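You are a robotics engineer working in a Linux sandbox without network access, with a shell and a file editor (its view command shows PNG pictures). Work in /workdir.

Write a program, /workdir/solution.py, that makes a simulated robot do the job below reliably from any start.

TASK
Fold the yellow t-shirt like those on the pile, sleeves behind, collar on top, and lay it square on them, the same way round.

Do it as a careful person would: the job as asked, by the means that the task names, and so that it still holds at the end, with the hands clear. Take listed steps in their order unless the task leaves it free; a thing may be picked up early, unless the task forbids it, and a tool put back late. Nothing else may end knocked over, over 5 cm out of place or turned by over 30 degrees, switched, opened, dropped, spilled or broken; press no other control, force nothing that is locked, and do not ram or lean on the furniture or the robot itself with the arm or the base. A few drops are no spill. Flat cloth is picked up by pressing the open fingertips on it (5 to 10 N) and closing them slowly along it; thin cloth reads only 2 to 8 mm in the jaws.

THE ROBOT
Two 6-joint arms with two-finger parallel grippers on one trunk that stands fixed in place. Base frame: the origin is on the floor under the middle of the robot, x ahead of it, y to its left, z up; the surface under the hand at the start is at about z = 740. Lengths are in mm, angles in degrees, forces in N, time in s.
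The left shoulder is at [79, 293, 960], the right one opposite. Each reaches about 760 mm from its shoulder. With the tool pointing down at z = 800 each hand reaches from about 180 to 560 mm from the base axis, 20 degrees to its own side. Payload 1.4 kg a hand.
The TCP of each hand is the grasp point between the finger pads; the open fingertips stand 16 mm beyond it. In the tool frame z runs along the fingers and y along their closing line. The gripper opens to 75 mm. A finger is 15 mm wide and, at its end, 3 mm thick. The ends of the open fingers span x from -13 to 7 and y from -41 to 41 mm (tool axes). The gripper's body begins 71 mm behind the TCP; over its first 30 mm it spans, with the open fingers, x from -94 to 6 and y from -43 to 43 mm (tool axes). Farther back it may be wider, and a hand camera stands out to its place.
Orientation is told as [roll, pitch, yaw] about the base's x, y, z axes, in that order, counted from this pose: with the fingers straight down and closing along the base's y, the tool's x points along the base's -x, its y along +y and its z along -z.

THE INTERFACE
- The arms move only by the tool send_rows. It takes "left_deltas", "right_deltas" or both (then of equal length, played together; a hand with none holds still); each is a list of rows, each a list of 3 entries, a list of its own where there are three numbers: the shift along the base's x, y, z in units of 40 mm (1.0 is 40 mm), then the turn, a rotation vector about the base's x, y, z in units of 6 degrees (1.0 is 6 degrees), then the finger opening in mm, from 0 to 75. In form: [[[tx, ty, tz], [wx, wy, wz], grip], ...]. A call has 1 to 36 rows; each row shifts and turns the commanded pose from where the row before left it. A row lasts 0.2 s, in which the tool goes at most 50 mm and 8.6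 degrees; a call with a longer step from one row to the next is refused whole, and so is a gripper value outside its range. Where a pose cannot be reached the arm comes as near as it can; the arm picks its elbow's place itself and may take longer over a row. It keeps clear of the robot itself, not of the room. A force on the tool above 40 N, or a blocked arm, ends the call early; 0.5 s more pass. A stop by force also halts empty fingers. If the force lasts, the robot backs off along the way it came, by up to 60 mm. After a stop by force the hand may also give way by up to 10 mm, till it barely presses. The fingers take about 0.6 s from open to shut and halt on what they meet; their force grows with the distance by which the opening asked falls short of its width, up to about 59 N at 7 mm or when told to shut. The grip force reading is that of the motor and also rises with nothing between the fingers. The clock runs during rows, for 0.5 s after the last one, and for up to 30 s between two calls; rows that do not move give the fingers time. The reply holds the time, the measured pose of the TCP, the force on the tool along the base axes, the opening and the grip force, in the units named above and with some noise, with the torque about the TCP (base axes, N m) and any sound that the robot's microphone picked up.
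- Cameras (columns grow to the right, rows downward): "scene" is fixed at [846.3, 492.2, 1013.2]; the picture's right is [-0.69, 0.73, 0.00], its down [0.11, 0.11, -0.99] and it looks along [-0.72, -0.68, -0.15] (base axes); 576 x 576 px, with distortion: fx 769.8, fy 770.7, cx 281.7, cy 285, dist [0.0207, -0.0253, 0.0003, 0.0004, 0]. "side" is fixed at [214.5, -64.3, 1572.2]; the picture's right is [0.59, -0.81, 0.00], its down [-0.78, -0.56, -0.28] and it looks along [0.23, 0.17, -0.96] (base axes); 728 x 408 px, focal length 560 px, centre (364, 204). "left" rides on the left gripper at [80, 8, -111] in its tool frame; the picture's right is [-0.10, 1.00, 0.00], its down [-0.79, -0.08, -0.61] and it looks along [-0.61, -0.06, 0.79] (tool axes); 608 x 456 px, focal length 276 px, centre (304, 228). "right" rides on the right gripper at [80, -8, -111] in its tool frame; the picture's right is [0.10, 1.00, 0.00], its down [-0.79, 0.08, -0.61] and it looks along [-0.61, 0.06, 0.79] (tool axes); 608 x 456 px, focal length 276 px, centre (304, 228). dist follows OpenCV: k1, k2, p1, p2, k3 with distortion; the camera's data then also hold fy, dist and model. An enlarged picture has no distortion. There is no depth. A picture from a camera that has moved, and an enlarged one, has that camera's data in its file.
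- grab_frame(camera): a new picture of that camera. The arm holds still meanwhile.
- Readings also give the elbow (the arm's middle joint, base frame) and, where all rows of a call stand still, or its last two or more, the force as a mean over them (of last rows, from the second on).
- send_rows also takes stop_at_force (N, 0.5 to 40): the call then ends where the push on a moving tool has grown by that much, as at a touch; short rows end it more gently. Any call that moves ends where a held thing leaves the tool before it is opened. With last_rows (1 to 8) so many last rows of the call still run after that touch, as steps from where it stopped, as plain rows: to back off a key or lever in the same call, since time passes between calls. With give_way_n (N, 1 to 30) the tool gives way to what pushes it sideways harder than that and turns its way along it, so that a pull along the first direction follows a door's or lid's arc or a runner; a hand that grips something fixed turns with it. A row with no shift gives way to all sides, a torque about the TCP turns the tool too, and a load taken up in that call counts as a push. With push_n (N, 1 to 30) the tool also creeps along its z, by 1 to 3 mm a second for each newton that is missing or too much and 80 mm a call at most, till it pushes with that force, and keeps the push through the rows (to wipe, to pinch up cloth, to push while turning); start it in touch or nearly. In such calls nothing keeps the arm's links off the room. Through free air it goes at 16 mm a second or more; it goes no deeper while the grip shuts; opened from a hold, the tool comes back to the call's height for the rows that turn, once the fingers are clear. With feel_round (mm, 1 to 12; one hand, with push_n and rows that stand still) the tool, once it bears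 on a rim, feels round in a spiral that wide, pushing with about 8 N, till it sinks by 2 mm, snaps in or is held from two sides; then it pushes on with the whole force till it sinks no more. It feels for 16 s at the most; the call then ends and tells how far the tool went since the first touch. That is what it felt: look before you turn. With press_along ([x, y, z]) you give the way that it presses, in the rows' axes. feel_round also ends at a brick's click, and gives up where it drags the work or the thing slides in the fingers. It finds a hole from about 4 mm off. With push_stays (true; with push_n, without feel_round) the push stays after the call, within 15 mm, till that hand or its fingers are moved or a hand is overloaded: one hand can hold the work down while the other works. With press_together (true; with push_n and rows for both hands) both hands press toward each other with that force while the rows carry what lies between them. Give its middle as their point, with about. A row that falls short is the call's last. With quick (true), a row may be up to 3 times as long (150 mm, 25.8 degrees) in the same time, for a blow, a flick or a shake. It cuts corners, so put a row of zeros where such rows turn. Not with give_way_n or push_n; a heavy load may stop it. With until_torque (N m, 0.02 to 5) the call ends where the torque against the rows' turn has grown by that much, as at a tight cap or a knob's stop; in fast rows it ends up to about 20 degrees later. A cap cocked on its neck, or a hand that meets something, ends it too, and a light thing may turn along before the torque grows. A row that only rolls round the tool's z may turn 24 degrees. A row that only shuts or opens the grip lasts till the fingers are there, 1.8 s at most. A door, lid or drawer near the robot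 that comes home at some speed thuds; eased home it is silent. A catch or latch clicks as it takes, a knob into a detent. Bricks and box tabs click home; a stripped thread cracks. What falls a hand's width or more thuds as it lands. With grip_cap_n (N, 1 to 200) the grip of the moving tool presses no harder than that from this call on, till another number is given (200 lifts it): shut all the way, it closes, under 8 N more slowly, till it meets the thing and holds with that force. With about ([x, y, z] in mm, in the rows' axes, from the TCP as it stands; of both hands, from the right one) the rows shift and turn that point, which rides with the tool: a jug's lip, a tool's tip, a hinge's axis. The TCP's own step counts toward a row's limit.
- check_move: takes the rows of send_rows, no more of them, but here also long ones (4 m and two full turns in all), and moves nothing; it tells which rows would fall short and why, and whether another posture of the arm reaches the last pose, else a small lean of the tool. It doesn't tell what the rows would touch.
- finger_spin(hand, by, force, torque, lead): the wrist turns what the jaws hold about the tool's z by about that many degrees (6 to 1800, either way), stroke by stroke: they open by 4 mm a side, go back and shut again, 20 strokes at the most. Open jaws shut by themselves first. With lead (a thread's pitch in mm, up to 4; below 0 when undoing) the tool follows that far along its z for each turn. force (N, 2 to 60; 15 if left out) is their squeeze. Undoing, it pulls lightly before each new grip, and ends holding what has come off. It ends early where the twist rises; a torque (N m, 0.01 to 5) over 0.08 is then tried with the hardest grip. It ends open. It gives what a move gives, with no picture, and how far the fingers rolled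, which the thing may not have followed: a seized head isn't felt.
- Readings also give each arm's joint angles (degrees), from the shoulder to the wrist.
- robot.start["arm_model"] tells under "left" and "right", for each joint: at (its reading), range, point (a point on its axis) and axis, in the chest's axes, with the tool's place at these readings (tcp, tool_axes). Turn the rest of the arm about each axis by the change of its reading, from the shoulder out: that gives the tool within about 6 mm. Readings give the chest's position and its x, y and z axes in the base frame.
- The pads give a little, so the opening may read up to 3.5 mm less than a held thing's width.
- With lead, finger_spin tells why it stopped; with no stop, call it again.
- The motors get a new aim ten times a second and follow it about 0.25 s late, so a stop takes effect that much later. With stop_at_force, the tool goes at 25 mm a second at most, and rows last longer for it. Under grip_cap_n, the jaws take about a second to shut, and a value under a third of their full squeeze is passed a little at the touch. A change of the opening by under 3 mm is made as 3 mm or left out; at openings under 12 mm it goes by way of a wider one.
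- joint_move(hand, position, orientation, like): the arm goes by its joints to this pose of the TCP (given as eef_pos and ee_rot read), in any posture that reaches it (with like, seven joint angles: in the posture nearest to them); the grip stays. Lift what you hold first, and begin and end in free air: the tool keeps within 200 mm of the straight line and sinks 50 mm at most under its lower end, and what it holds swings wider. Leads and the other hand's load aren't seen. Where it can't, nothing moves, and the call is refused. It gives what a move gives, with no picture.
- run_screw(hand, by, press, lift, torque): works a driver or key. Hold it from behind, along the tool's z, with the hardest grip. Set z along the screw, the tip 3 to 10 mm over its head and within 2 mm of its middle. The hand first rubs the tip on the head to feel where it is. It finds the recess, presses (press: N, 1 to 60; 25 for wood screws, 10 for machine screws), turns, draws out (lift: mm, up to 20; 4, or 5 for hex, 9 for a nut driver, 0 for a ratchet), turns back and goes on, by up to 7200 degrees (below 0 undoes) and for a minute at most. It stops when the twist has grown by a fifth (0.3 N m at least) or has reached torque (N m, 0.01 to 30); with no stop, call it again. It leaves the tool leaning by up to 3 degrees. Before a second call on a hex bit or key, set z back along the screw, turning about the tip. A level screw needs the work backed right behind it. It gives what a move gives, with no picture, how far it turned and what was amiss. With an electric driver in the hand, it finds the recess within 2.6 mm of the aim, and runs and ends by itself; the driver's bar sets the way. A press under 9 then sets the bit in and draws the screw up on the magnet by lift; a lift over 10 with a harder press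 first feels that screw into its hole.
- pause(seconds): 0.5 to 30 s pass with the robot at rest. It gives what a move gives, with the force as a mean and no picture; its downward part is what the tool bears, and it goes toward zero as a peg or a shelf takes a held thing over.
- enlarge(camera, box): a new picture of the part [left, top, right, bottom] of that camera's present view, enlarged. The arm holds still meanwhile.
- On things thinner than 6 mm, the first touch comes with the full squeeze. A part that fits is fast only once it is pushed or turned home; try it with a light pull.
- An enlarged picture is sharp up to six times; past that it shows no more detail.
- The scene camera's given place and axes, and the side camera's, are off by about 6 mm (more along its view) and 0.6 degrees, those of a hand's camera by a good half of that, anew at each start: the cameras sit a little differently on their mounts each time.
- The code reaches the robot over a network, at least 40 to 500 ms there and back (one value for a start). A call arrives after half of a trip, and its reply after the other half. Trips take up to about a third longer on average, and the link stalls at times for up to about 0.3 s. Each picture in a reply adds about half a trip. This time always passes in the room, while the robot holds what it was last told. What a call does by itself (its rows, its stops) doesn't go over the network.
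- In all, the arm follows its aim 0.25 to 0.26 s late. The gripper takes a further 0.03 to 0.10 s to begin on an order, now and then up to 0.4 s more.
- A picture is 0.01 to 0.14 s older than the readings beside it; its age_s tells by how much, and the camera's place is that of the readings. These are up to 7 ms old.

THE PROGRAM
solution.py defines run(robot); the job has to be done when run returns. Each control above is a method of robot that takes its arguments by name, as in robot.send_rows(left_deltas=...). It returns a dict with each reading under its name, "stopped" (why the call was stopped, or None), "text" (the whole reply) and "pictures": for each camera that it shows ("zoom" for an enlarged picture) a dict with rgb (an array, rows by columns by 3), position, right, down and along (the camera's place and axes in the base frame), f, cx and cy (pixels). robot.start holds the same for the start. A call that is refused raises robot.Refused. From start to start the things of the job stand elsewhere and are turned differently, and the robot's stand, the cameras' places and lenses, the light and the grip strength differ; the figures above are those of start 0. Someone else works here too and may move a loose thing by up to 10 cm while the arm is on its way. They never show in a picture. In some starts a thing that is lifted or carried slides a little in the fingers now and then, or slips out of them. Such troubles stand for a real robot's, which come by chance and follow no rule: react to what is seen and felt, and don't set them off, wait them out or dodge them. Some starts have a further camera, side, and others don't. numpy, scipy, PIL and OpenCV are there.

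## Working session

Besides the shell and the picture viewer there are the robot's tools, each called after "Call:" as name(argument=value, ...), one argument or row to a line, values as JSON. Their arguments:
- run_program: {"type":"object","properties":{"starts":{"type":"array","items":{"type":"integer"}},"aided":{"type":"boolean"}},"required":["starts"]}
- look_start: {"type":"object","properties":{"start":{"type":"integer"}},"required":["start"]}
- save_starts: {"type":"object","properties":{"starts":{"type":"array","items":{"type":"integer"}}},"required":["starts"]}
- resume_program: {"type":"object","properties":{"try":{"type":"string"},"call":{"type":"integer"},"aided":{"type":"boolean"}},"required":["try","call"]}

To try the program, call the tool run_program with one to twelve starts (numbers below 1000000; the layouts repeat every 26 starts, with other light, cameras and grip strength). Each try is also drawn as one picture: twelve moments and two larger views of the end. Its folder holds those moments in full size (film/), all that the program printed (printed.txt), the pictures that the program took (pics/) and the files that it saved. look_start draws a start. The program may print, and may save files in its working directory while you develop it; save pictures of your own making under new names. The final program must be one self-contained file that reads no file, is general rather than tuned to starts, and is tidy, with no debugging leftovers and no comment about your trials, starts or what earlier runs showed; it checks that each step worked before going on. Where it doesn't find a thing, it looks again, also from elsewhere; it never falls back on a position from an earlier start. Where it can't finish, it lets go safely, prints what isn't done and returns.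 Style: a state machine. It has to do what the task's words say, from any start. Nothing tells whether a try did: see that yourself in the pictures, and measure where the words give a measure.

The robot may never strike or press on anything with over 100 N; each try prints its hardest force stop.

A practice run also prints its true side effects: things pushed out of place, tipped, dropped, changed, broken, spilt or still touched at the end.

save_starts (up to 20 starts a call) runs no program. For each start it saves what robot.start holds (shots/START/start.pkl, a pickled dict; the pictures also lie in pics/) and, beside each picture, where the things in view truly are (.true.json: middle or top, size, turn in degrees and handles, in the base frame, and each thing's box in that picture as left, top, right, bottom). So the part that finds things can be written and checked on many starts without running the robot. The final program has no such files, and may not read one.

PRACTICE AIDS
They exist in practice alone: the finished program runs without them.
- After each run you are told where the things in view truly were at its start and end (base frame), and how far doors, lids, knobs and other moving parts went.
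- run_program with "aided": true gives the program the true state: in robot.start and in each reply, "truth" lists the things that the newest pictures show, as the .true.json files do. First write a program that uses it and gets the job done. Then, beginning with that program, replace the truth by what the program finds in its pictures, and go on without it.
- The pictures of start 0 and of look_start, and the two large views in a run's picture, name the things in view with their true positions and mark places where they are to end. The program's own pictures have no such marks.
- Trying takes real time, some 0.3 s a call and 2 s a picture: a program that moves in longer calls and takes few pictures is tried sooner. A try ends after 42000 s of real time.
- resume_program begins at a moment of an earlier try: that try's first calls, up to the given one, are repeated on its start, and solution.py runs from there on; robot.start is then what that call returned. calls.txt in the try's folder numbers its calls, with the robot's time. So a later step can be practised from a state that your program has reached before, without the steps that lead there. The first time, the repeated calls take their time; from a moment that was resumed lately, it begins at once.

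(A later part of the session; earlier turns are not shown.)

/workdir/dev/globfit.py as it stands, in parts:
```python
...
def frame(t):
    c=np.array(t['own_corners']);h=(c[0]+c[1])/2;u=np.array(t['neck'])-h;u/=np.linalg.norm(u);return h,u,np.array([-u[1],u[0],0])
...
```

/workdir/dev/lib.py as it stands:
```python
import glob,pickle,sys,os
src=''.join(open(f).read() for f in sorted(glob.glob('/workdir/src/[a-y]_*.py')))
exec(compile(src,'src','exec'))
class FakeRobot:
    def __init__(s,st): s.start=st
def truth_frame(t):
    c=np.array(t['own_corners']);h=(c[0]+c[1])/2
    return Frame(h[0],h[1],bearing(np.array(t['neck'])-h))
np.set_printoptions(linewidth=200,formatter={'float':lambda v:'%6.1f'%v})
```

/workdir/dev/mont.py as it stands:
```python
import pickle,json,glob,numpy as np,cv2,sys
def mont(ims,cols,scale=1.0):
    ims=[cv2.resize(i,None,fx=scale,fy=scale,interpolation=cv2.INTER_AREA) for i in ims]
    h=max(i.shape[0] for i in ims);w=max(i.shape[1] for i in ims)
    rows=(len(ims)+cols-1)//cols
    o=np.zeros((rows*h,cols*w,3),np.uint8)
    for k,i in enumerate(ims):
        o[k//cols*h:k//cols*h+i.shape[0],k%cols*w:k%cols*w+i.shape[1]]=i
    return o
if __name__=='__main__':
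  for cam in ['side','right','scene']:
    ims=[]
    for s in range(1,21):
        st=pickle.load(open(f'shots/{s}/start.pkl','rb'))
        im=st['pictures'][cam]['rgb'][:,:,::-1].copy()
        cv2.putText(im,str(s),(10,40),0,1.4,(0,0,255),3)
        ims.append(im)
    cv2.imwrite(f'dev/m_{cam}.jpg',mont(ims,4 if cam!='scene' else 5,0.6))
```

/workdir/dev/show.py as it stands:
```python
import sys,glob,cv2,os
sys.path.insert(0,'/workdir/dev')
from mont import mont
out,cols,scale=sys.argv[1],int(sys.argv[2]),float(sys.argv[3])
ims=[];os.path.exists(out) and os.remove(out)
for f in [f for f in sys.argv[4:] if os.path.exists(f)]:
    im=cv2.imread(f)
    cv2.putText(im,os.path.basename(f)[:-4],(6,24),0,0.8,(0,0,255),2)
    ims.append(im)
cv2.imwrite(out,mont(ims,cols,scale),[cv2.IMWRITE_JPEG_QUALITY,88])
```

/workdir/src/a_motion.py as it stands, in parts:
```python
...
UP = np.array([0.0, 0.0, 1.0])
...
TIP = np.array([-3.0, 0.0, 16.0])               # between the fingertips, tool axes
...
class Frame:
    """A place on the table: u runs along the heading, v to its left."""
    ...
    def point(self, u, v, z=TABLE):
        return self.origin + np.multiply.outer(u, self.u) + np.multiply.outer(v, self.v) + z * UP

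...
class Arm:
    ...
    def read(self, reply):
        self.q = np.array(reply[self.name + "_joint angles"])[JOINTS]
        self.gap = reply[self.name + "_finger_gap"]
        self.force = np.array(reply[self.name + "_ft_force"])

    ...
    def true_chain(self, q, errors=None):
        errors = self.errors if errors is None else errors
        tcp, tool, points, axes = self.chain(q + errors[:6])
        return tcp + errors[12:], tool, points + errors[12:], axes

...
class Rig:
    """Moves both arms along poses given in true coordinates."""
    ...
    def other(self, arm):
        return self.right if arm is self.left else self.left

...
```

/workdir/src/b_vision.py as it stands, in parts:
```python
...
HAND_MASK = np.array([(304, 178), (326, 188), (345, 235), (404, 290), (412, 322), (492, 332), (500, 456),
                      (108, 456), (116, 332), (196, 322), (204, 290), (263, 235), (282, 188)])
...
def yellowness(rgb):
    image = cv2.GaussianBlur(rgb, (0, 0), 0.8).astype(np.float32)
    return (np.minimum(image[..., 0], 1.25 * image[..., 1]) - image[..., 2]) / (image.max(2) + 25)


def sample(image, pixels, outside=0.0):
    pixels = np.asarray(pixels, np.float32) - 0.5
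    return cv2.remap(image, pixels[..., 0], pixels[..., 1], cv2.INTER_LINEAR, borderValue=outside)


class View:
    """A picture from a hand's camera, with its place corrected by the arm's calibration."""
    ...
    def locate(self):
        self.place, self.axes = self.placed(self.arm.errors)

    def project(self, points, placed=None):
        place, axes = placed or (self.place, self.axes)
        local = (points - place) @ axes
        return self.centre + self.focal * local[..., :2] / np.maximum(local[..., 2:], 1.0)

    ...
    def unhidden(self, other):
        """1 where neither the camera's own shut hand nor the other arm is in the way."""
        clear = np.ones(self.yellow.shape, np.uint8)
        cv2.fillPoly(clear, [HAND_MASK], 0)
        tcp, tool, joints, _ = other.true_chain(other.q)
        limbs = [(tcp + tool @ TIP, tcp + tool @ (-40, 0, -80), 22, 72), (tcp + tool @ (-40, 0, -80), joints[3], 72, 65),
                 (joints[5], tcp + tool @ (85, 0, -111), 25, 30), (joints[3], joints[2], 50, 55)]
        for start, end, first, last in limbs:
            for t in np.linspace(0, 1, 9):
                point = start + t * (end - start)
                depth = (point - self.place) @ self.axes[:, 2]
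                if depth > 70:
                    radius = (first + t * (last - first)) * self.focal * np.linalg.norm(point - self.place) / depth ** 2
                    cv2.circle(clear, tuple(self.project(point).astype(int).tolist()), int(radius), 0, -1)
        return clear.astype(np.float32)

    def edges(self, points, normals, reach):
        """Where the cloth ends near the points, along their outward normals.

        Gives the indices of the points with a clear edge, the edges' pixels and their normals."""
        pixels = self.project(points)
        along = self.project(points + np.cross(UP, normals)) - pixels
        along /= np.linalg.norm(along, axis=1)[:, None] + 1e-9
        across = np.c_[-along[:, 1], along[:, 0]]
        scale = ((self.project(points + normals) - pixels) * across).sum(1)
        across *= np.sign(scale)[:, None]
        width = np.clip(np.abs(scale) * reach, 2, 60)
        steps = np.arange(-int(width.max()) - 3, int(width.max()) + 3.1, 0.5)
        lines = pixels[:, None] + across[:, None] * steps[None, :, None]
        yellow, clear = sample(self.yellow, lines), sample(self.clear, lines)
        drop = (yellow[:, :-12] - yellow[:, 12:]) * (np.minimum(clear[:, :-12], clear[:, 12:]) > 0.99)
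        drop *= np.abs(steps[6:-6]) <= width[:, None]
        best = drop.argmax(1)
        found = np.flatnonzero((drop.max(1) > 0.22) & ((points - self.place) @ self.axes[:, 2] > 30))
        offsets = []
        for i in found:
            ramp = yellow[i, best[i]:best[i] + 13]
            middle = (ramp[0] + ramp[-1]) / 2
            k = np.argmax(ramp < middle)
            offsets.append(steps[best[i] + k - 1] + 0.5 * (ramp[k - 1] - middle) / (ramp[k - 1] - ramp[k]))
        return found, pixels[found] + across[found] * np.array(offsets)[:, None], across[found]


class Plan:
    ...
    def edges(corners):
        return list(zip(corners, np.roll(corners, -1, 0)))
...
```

View /workdir/start0/pics/000_side.png

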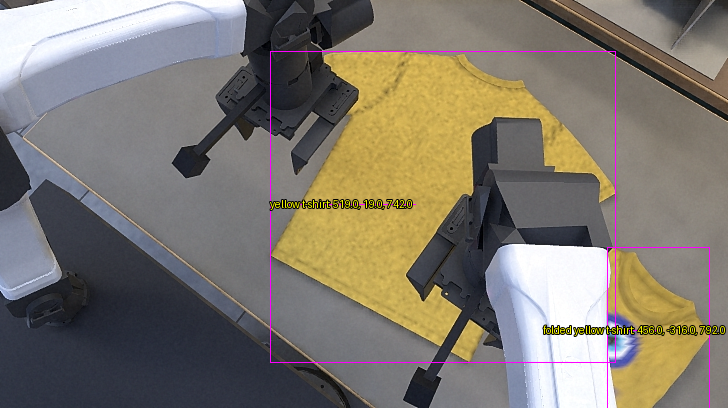

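```bash
cd /workdir/runs/013_start108; python3 ../../dev/show.py /workdir/dev/v.jpg 4 0.8 a_slid.jpg c_one.jpg e_two.jpg g_half.jpg i_laid.jpg f2.jpg h3s.jpg film/11_146s.png; grep -v '  #' out.txt | cut -c1-220
```

```text
{'F': 90, 'N': 6, 'slack': 22, 'lead': 0.15, 'h': 0.8, 'hem': ((7, 160), -45, 28, -20), 'sl': ((300, 232), -58, 28, -30), 'roll': 45, 'hg': 32, 'hu': 5, 'hin': 18, 'hlean': 30, 'H': 235, 'over': -25, 'sg': 50, 'slean': 5
survey 0.8919429062638091 1.0 [-4.1 -0.2 0.0] 0.6064920836896934 [-1.0 2.2 0.2 1.4 -0.5 3.6 0.3 -0.2 -0.1 -4.8 -0.5 -4.2 3.2 3.3 4.3] [1.1 2.2 -0.3 -1.5 0.9 -0.2 -0.3 -0.2 0.0 -4.3 -0.9 -4.3 -3.2 -3.3 6.1]
[(0.37, 'shL', 'shR'), (0.54, 'hemL', 'shR'), (0.82, 'hemR', 'shR'), (0.84, 'shL', 'hemR'), (1.43, 'shL', 'hemL'), (2.07, 'hemL', 'hemR')]
slide with shL shR 80 30
TRUTH a_slid [[264.0, -146.0, 742.0], [273.0, 187.0, 742.0], [619.0, 263.0, 741.0], [608.0, -240.0, 742.0]] [701.0, 10.0, 742.0] 748.0 1.0
after slide 0.8644859813084113 [264.8 21.1 0.0] -0.7835610165540001 truth [268.5 20.5 0.0] -1.3907226178650043
hem ok True 1.9999999999999472
fold allowed True
TRUTH c_one [[307.0, -116.0, 742.0], [272.0, 177.0, 742.0], [623.0, 253.0, 742.0], [627.0, 42.0, 765.0]] [696.0, -3.0, 742.0] 770.0 0.79
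after first 0.5 [-1.2 -3.0] -0.4043605661223677
fold v [-83.0 -125.0 -97.0 -87.0 -87.0 -89.0 -89.0 -91.0 -89.0]
hem ok True 11.999999999999988
fold allowed True
TRUTH e_two [[299.0, -105.0, 742.0], [288.0, 98.0, 760.0], [619.0, -26.0, 758.0], [618.0, 42.0, 754.0]] [685.0, 13.0, 742.0] 784.0 0.49
sides [[-87.0 -115.0 -85.0 -79.0 -79.0 -77.0 -75.0 -71.0 -71.0]
 [83.0 83.0 83.0 85.0 79.0 93.0 99.0 103.0 103.0]]
strip [260.2 3.1 0.0] 3.8553111968393017 422.0 170.0
TRUTH lifted [[345.0, -94.0, 924.0], [349.0, 106.0, 927.0], [449.0, -32.0, 758.0], [453.0, 37.0, 754.0]] [518.0, 3.0, 742.0] 947.0 0.27
half allowed True
TRUTH g_half [[517.0, -102.0, 767.0], [515.0, 70.0, 753.0], [448.0, -35.0, 754.0], [452.0, 38.0, 751.0]] [518.0, 3.0, 742.0] 797.0 0.26
package [315.0 26.4 0.0] -5.174293307438932 210.0 170.0
scoop lean 40
need lean 25
lay lean 45
TRUTH laid [[536.0, -349.0, 804.0], [475.0, -481.0, 804.0], [465.0, -377.0, 814.0], [449.0, -441.0, 829.0]] [521.0, -446.0, 804.0] 854.0 0.25
```

View /workdir/dev/v.jpg

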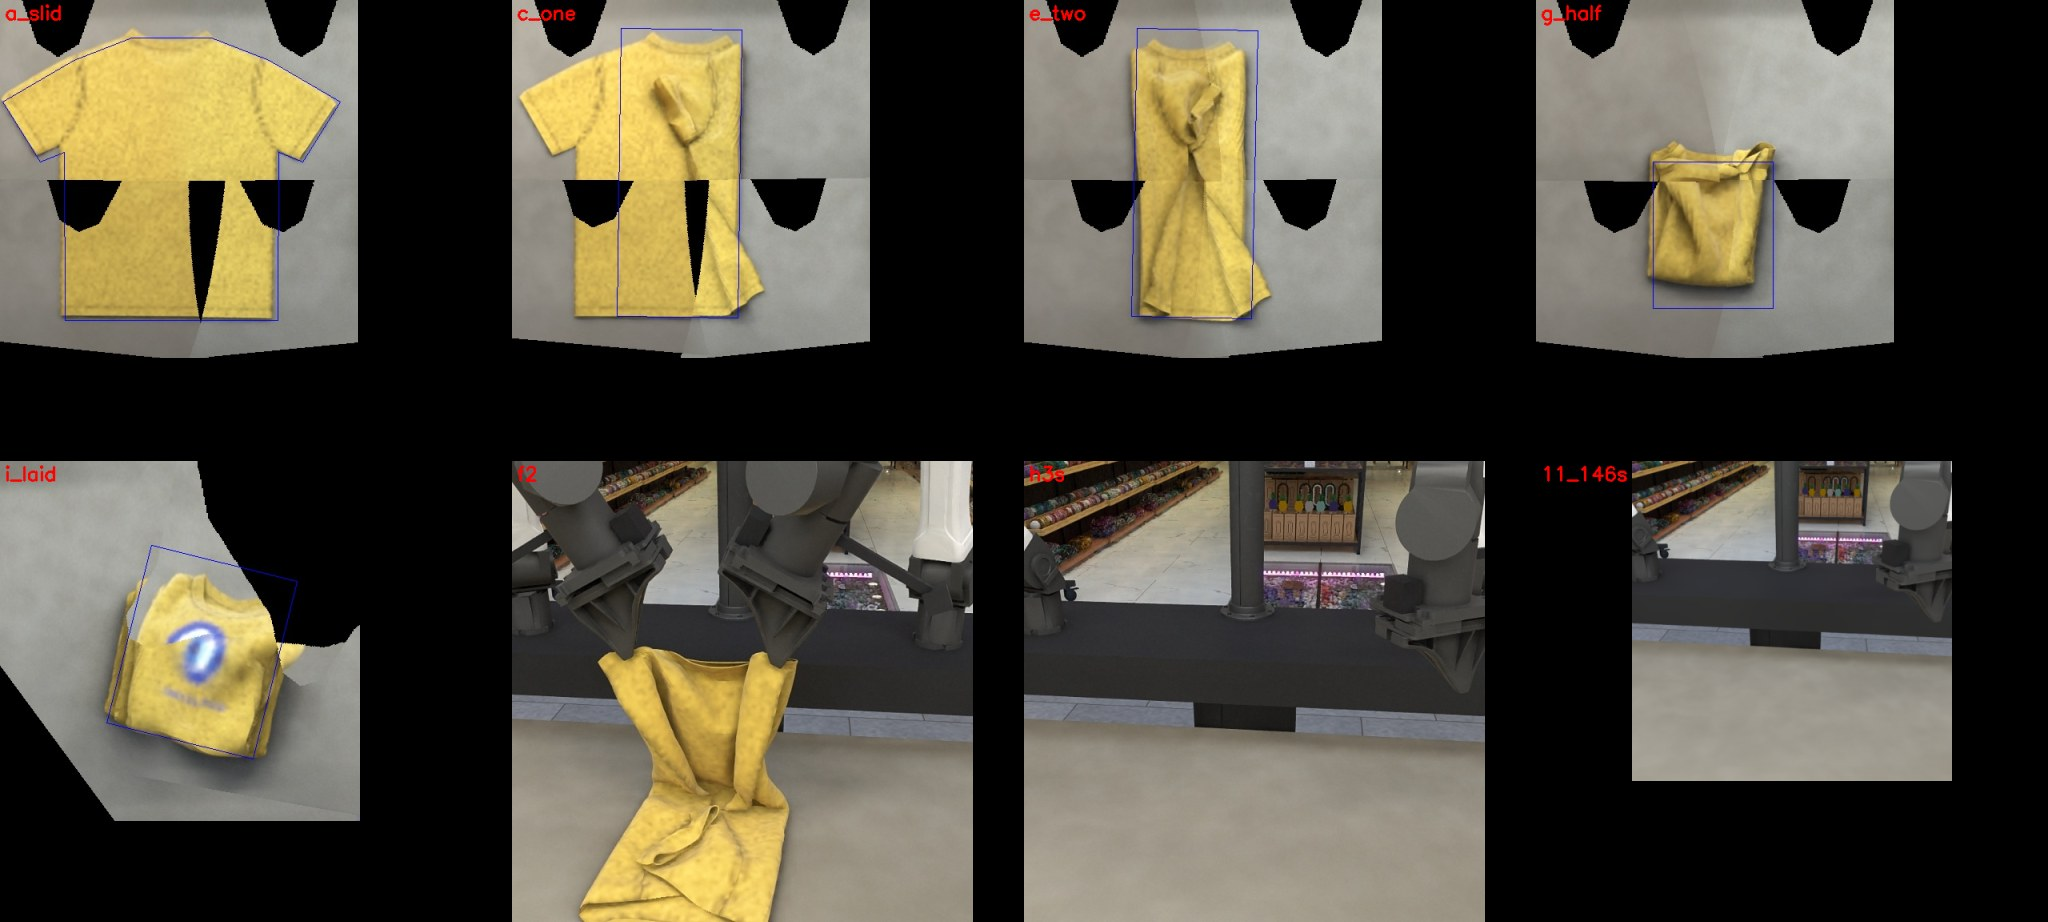

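```bash
cd /workdir/runs; for s in 4 39 72 88 143 176; do cp 013_start$s/e_two.jpg /tmp/e$s.jpg 2>/dev/null; cp 013_start$s/c_one.jpg /tmp/c$s.jpg;cp 013_start$s/g_half.jpg /tmp/g$s.jpg 2>/dev/null; done; python3 ../dev/show.py /workdir/dev/v.jpg 6 0.75 /tmp/c{4,39,72,88,143,176}.jpg /tmp/e{4,39,72,88,143,176}.jpg /tmp/g{4,39,72,88,143,176}.jpg; python3 - <<'E'
import pickle,numpy as np
for p in pickle.load(open('/workdir/dev/piles.pkl','rb')): print(np.round(p), end=' ; ')
E
```

```text
2 ; 0 ; 1 ; 3 ; 4 ; 5 ; 6 ; 7 ; 8 ; 9 ; 10 ; 11 ; 12 ; 13 ; 14 ; 15 ; 16 ; 17 ; 18 ; 19 ; 20 ; 21 ; 23 ; 24 ; 25 ; 
```

View /workdir/dev/v.jpg

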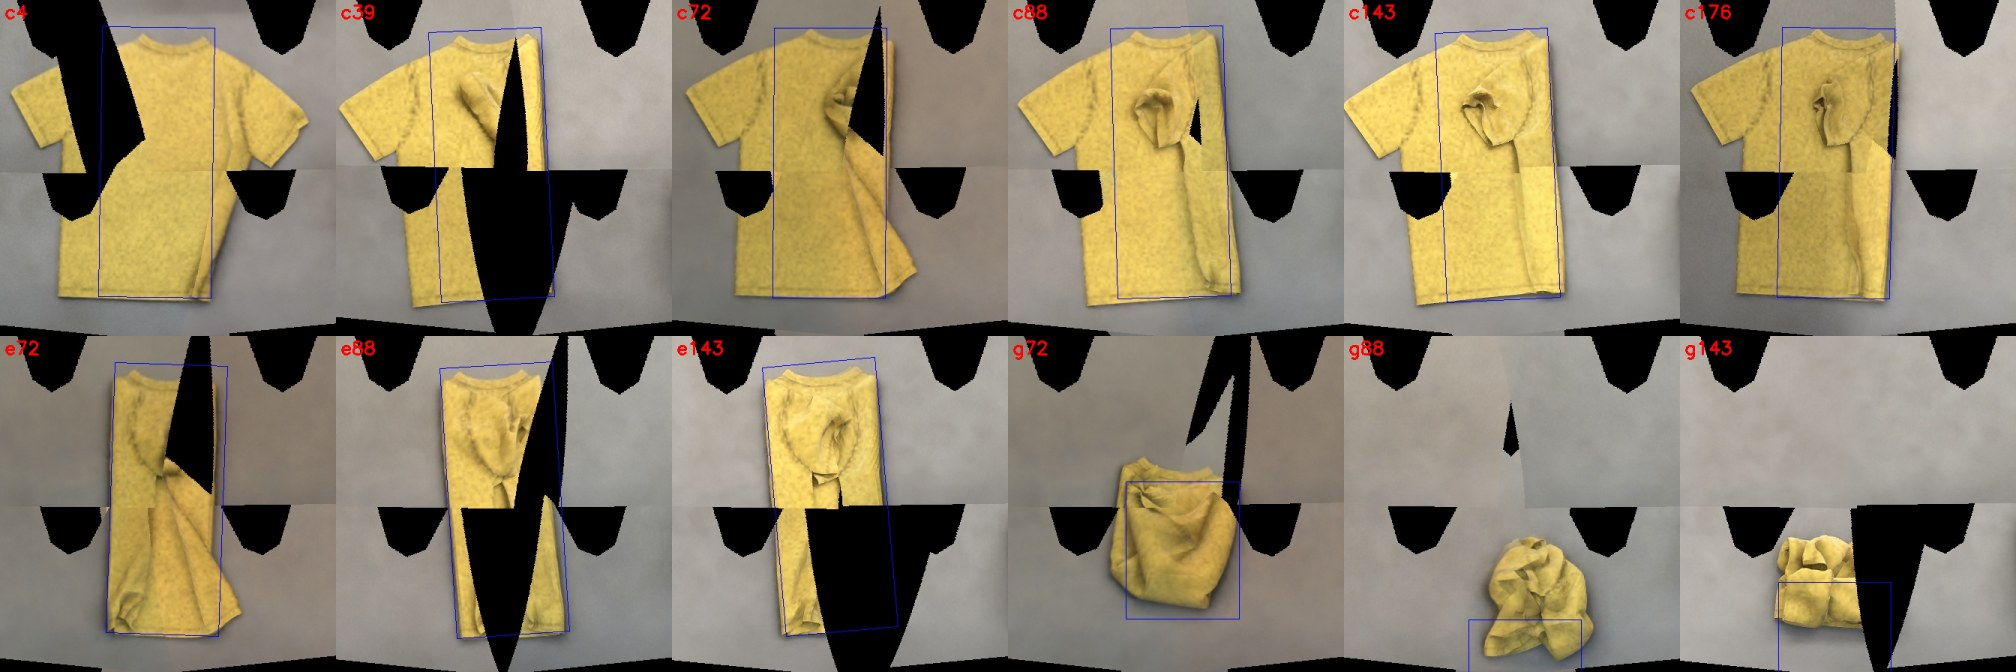

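```bash
cd /workdir/runs/013_start108; python3 ../../dev/show.py /workdir/dev/v.jpg 3 0.9 h0.jpg h1.jpg h2.jpg h3.jpg h4.jpg f3.jpg; python3 - <<'E'
import pickle,numpy as np
d=pickle.load(open('/workdir/dev/piles.pkl','rb'))
for k in sorted(d): print(k,np.round(d[k]).tolist(), end=' ; ')
E
```

```text
0 [456.0, -316.0, -99.0] ; 1 [297.0, -368.0, -99.0] ; 2 [540.0, -360.0, -93.0] ; 3 [382.0, -492.0, -72.0] ; 4 [444.0, -409.0, -104.0] ; 5 [368.0, -347.0, -96.0] ; 6 [318.0, -292.0, -79.0] ; 7 [344.0, -413.0, -75.0] ; 8 [367.0, -401.0, -103.0] ; 9 [415.0, -348.0, -107.0] ; 10 [399.0, -400.0, -95.0] ; 11 [384.0, -370.0, -81.0] ; 12 [357.0, -496.0, -101.0] ; 13 [371.0, -384.0, -90.0] ; 14 [519.0, -360.0, -97.0] ; 15 [388.0, -470.0, -91.0] ; 16 [421.0, -392.0, -121.0] ; 17 [433.0, -355.0, -112.0] ; 18 [435.0, -304.0, -106.0] ; 19 [491.0, -580.0, -74.0] ; 20 [406.0, -447.0, -90.0] ; 21 [405.0, -557.0, -96.0] ; 23 [507.0, -489.0, -118.0] ; 24 [475.0, -348.0, -101.0] ; 25 [492.0, -352.0, -91.0] ; 
```

View /workdir/dev/v.jpg

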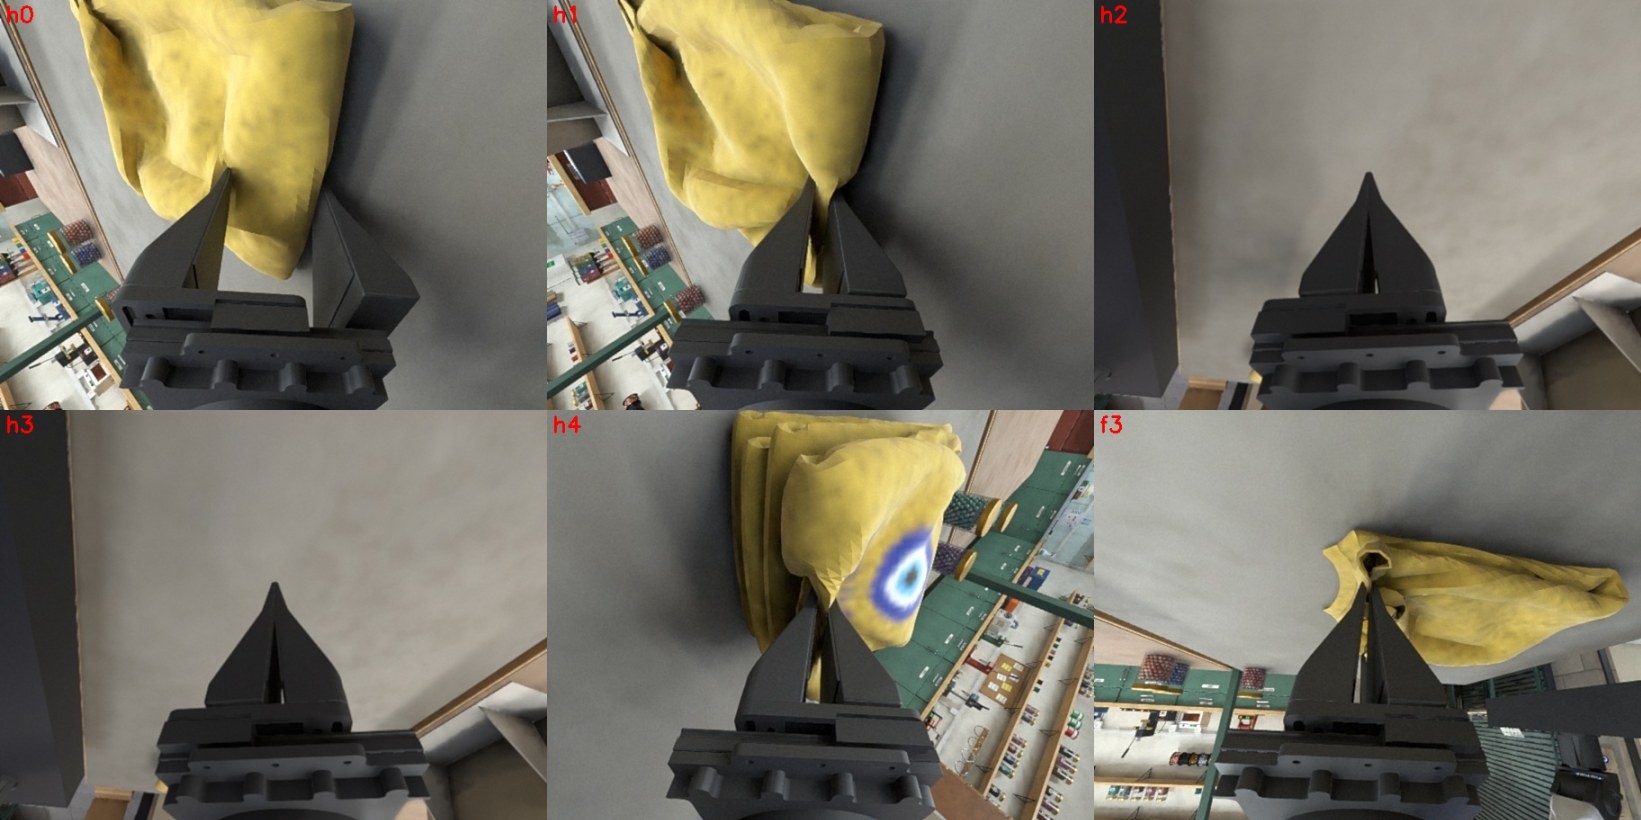

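```bash
cd /workdir; python3 - <<'E'
import re
s=open('src/b_vision.py').read()
old=s[s.index("        tcp, tool, joints, _ = other.true_chain(other.q)\n"):s.index("    def edges(self")]
new='''        tcp, tool, joints, _ = other.true_chain(other.q)
        body = tcp + tool @ (-44, 0, -85)
        limbs = [(tcp + tool @ TIP, body, 14, 66), (body, joints[4], 66, 50), (joints[4], joints[3], 50, 50),
                 (body, tcp + tool @ (85, 0, -111), 22, 28), (joints[3], joints[2], 48, 52)]
        rays = self.rays(np.stack(np.meshgrid(np.arange(2, clear.shape[1], 4), np.arange(2, clear.shape[0], 4)), -1))
        rays /= np.linalg.norm(rays, axis=-1, keepdims=True)
        free = np.ones(rays.shape[:2], bool)
        for start, end, first, last in limbs:
            for t in np.linspace(0, 1, 9):
                offset = start + t * (end - start) - self.place
                free &= offset @ offset - np.maximum(rays @ offset, 0) ** 2 > (first + t * (last - first)) ** 2
        return clear * cv2.resize(free.astype(np.float32), clear.shape[::-1], interpolation=cv2.INTER_NEAREST)

'''
s=s.replace(old,new)
open('src/b_vision.py','w').write(s)
E
cat >> dev/lib.py <<'E'
def load_views(path, start=None):
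    n=int(path.split('_start')[1].split('/')[0]); st=pickle.load(open('/workdir/shots/%d/start.pkl'%(n%26),'rb'))
    rig=Rig(FakeRobot(st)); V=[]
    for name,q,err,rgb,f,c,mp,ma,clear in pickle.load(open(path,'rb')):
        v=View.__new__(View); v.arm=getattr(rig,name); v.arm.errors=err; v.q=q; v.rgb=rgb; v.focal=f; v.centre=c; v.mount_place=mp; v.mount_axes=ma
        v.clear=clear.astype(np.float32); v.yellow=yellowness(rgb); v.locate(); V.append(v)
    return rig,V
E
cat > dev/t_mask.py <<'E'
from lib import *
from mont import mont
ims=[]
rig,V=load_views('/workdir/runs/013_start143/v_e_two.pkl')
rig2,V2=load_views('/workdir/runs/013_start108/v_f2.pkl')
for rig,V in ((rig,V),(rig2,V2)):
  for i,v in enumerate(V):
    o=V[i^1]; o.arm.q=o.q; c=v.unhidden(o.arm); im=v.rgb[...,::-1].copy(); im[c<.5]=im[c<.5]//2+np.array([0,0,100],np.uint8); ims.append(im)
cv2.imwrite('/workdir/dev/v.jpg',mont(ims,3,0.8))
E
cd dev; python3 t_mask.py; python3 - <<'E'
import pickle,numpy as np
st=pickle.load(open('/workdir/shots/0/start.pkl','rb'))
m=st['arm_model']['right']
for k in m: print(k,np.round(np.array(m[k],float),2).tolist())
E
```

```text
at [32.97, 18.55, 0.0, 83.49, 77.84, 89.34, 32.3]
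range [[-148.0, 173.0], [-88.0, 118.0], [0.0, 0.0], [2.0, 175.0], [-88.0, 88.0], [2.0, 178.0], [-118.0, 118.0]]
point [[60.0, -300.0, -40.9], [76.8, -289.1, 0.0], [76.8, -289.1, 0.0], [147.2, -243.4, 250.3], [358.7, -106.2, 257.9], [392.0, -84.6, 184.0], [358.7, -105.7, 148.6]]
axis [[0.0, 0.0, 1.0], [-0.54, 0.84, 0.0], [0.0, 0.0, 0.0], [-0.54, 0.84, 0.0], [-0.54, 0.84, 0.0], [-0.84, -0.54, -0.0], [-0.0, 0.01, -1.0]]
slides [0.0, 0.0, 0.0, 0.0, 0.0, 0.0, 0.0]
tcp [314.1, -104.8, 17.8]
tool_axes [[-1.0, -0.01, 0.0], [-0.01, 1.0, 0.01], [-0.0, 0.01, -1.0]]
```

View /workdir/dev/v.jpg

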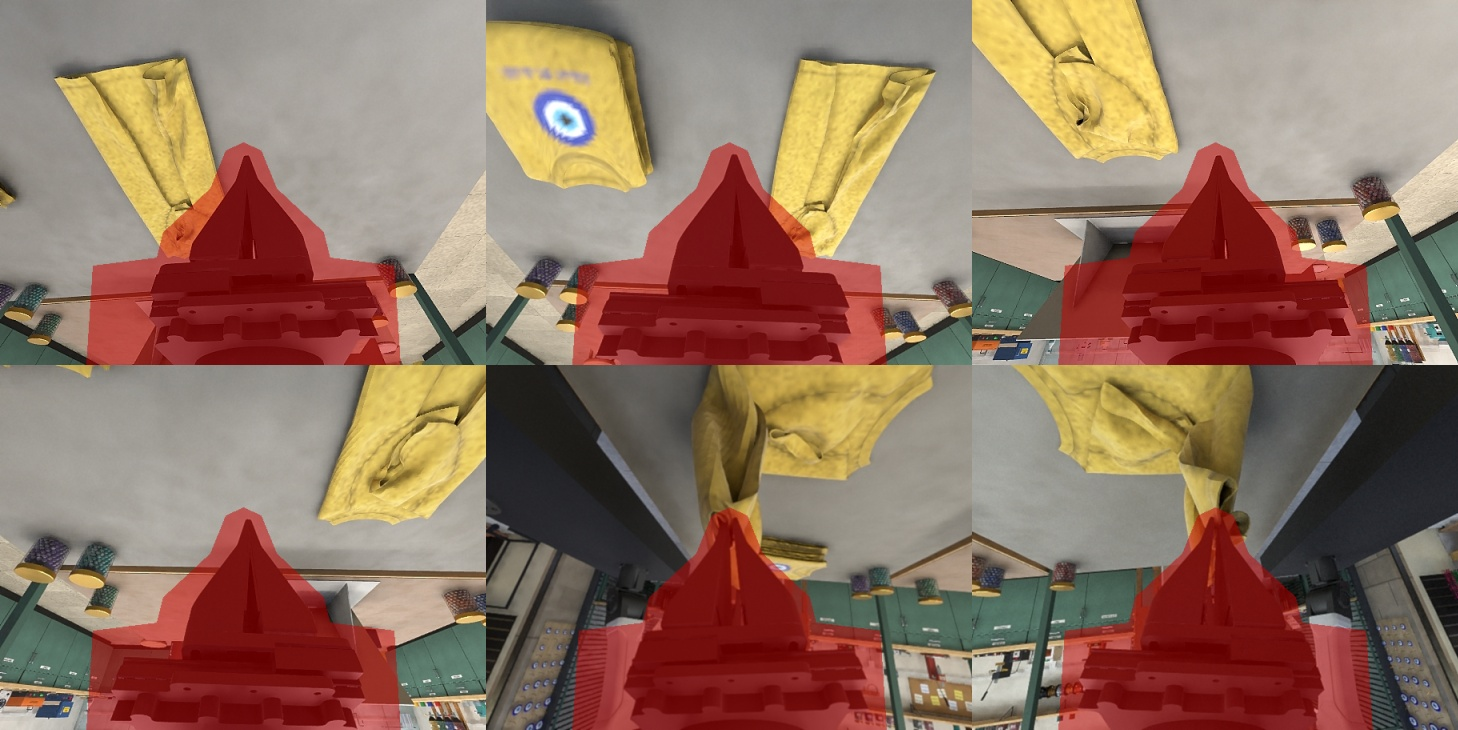

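```bash
cd /workdir/dev; cat > t_stereo.py <<'E'
from lib import *
from mont import mont
import time
def relief(views, frame, span, zs, cell=2.0, win=9):
    us, vs = (np.arange(a, b + 1, cell) for a, b in span)
    flat = frame.point(*np.meshgrid(us, vs, indexing='ij'), 0)
    greys = [np.log(cv2.GaussianBlur(v.rgb.astype(np.float32) @ np.float32([.45, .45, .1]), (0, 0), .7) + 10) for v in views]
    blur = lambda a, s=win / 3: cv2.GaussianBlur(a, (0, 0), s)
    scores = []
    for z in zs:
        P = flat + z * UP; T = []; W = []; bare = np.zeros(P.shape[:2], np.float32)
        for v, g in zip(views, greys):
            px = v.project(P); w = (sample(v.clear, px) > .99).astype(np.float32); y = sample(v.yellow, px)
            a = sample(g, px); a = a - blur(a, 2.5); a /= np.sqrt(blur(a * a)) + 2e-3
            T.append(a * w); W.append(w); bare += w * (y < .15)
        T, W = np.array(T), np.array(W)
        num = blur(T.sum(0) ** 2 - (T ** 2).sum(0)); den = blur(W.sum(0) ** 2 - W.sum(0))
        scores.append(num / np.maximum(den, 1))
    S = np.array(scores)
    return us, vs, S
if __name__ == '__main__':
  ims = []
  for path, fr, span in (('013_start108/v_g_half.pkl', Frame(300, 10, 0), ((-20, 280), (-150, 150))), ('013_start143/v_e_two.pkl', Frame(260, 10, 0), ((-20, 460), (-150, 150))), ('013_start108/v_i.pkl', Frame(320, -380, -14), ((-20, 280), (-150, 150)))):
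    rig, V = load_views('/workdir/runs/' + path)
    if len(V) == 4:
        for i, v in enumerate(V): o = V[i ^ 1]; o.arm.q = o.q; v.clear = v.unhidden(o.arm)
    else:
        for v in V: v.clear[:] = 1; cv2.fillPoly(v.clear, [HAND_MASK], 0)
    t = time.time(); z0 = 736 if 'v_i' not in path else 780
    zs = np.arange(z0, z0 + 80, 2.); us, vs, S = relief(V, fr, span, zs); print(time.time() - t)
    H = zs[S.argmax(0)]; C = S.max(0)
    im = cv2.applyColorMap(((H - z0) * 3.2).astype(np.uint8), cv2.COLORMAP_JET); im[C < .3] = 0
    P = fr.point(*np.meshgrid(us, vs, indexing='ij'), 0) + H[..., None] * UP
    ims.append(np.concatenate([im[::-1, ::-1], sample(V[0].rgb, V[0].project(P))[::-1, ::-1, ::-1]], 1))
  cv2.imwrite('/workdir/dev/v.jpg', mont(ims, 3, 2))
E
python3 t_stereo.py
```

```text
0.184920072555542
0.2798922061920166
0.09304451942443848
```

View /workdir/dev/v.jpg

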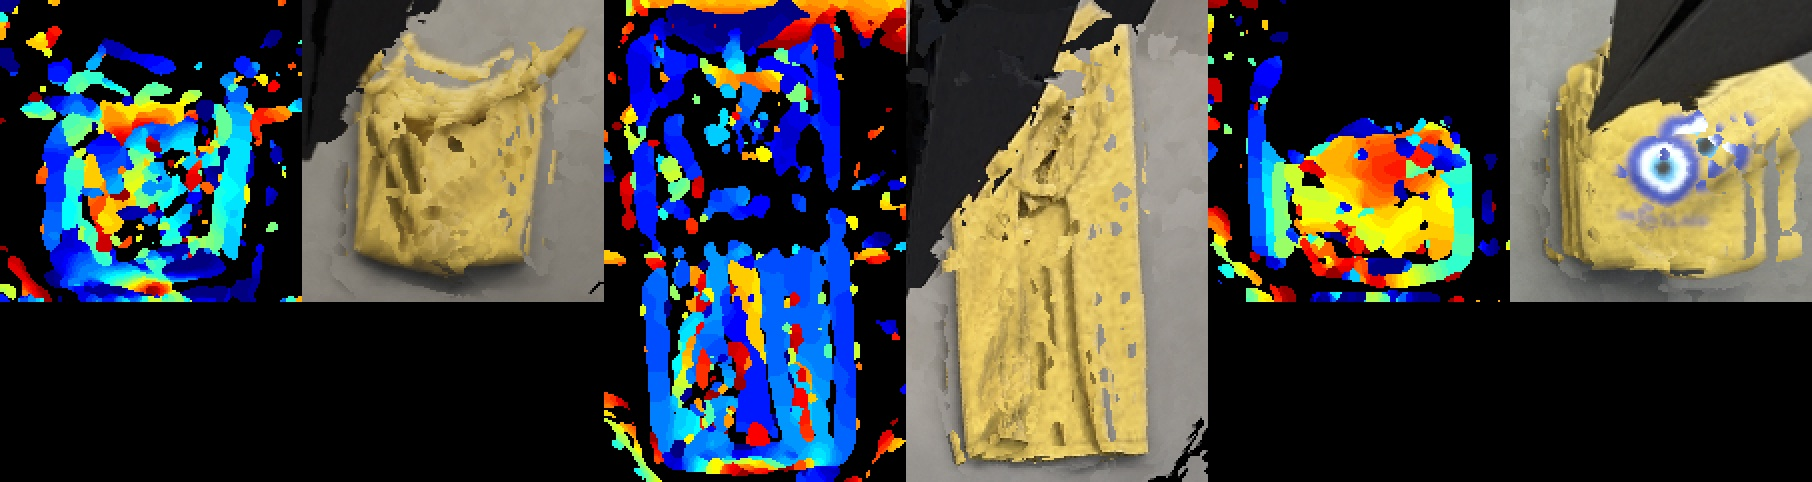

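```bash
cd /workdir/runs; for s in 72 108 4 143; do echo == $s; awk '/after slide/{f=1} /TRUTH e_two/{f=0} f' 013_start$s/out.txt | grep -E 'g[0-9]\.[0-9]|allowed|hem ok' | sed -E 's/F\[[^]]*\]//g; s/  #[0-9]+ send_ //' | cut -c1-170 | head -12; done
```

```text
== 72
hem ok True 1.9999999999999472
t=38.3 l [268.8 -133.3 764.2] [-5.1 -2.0 -30.6] g0.0   
t=40.4 l [274.9 -118.4 769.9] [-26.2 -14.1 -27.8] g0.0  r [566.5 -220.8 812.4] [-0.9 -12.1 -18.1] g28.1   
t=45.2 r [563.1 -217.6 756.5] [-3.4 -10.9 -18.9] g1.7   
fold allowed True
t=49.6 l [276.3 -38.2 770.4] [-47.3 7.4 4.5] g0.0  r [575.2 9.8 762.0] [0.2 -32.1 20.1] g1.7   
t=54.3 l [305.4 159.0 963.1] [-4.9 -0.8 0.1] g0.0  r [299.8 -182.9 965.4] [-2.3 1.9 -3.6] g0.0   
t=56.5 l [512.9 178.9 938.8] [-4.0 -16.9 5.0] g0.0  r [505.0 -201.8 933.1] [-0.5 -14.1 -9.0] g0.0   
hem ok True 7.999999999999981
t=66.2 r [285.7 136.9 762.6] [-0.2 -6.7 24.3] g2.0   
t=68.3 l [585.3 212.2 819.0] [-4.1 -14.9 12.3] g28.1  r [290.7 125.9 761.9] [22.5 -17.1 18.5] g2.0   
t=75.4 l [579.1 208.4 758.7] [-2.4 -12.4 12.9] g4.6   
== 108
hem ok True 1.9999999999999472
t=37.8 l [276.4 -139.8 764.3] [-1.8 -5.3 -50.4] g0.0   
t=39.9 l [286.6 -129.5 769.7] [-17.7 -24.3 -46.7] g0.0  r [566.0 -201.6 819.2] [1.5 -13.6 -32.8] g28.1   
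t=44.7 r [565.3 -197.6 757.8] [-1.2 -9.7 -34.0] g4.3   
fold allowed True
t=49.1 l [288.2 -42.1 763.7] [-46.0 8.5 9.5] g0.0  r [580.0 14.0 768.9] [1.0 -32.7 27.2] g4.1   
t=53.6 l [310.9 158.7 965.5] [-2.1 -4.1 -3.8] g0.0  r [304.6 -172.0 965.5] [0.6 -0.1 -0.8] g0.0   
t=55.6 l [516.0 178.5 943.4] [-0.1 -19.8 0.9] g0.0  r [512.5 -192.0 938.7] [1.5 -16.4 -6.6] g0.0   
hem ok True 11.999999999999988
t=66.2 r [288.4 158.2 763.5] [2.3 -11.4 42.8] g3.9   
t=68.2 l [576.7 214.7 823.3] [-1.3 -15.2 25.3] g28.1  r [298.1 151.0 765.7] [21.8 -29.2 35.2] g3.6   
t=73.1 l [579.2 215.5 761.8] [1.0 -12.2 26.3] g4.6   
== 4
hem ok True 6.000000000000026
t=42.4 l [273.8 -132.9 764.1] [-4.5 2.8 -5.3] g2.5   
t=44.7 l [274.3 -116.3 768.5] [-28.1 1.5 -7.3] g2.5  r [585.5 -222.4 820.4] [1.4 -16.4 -1.9] g28.0   
t=50.9 r [580.9 -221.3 758.1] [-0.7 -14.3 -2.0] g0.0   
fold allowed True
t=55.2 l [273.8 -42.7 768.3] [-46.9 -5.3 -3.4] g2.2  r [584.2 30.9 761.0] [0.5 -37.3 13.1] g0.0   
t=60.6 l [307.4 164.1 963.9] [-1.5 -3.2 -4.2] g0.0  r [300.7 -174.0 966.6] [0.5 0.4 -1.4] g0.0   
t=62.9 l [517.5 180.4 939.4] [-0.5 -19.6 1.2] g0.0  r [510.5 -192.5 938.4] [1.5 -16.1 -6.4] g0.0   
hem ok False 11.999999999999988
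== 143
hem ok True 4.000000000000042
t=52.0 l [277.7 -153.1 765.3] [-5.6 -6.5 -26.7] g0.0   
t=54.5 l [283.4 -140.6 773.2] [-27.6 -18.0 -22.6] g0.0  r [590.1 -203.8 822.2] [0.8 -18.4 -14.5] g28.0   
t=62.6 r [589.6 -197.0 759.6] [-0.7 -17.3 -15.3] g4.0   
fold allowed True
t=67.3 l [278.6 -42.4 769.1] [-60.3 -27.5 -13.6] g0.0  r [582.4 34.1 771.5] [0.3 -36.4 23.9] g4.0   
t=73.1 l [315.3 153.3 961.0] [-5.1 -3.4 0.7] g0.0  r [315.2 -172.9 963.9] [-0.7 -2.7 -2.2] g0.0   
t=76.4 l [522.0 178.7 934.6] [-4.1 -19.4 6.3] g0.0  r [523.1 -192.2 939.7] [0.8 -19.2 -7.8] g0.0   
hem ok True 6.000000000000026
t=89.4 r [277.6 145.9 762.9] [0.8 -7.9 32.6] g2.0   
t=91.4 l [576.9 238.5 817.0] [-4.6 -11.5 20.0] g28.0  r [284.2 137.5 769.0] [24.0 -19.3 27.0] g1.8   
t=99.7 l [574.7 229.9 760.9] [-3.1 -9.8 21.2] g3.8   
```

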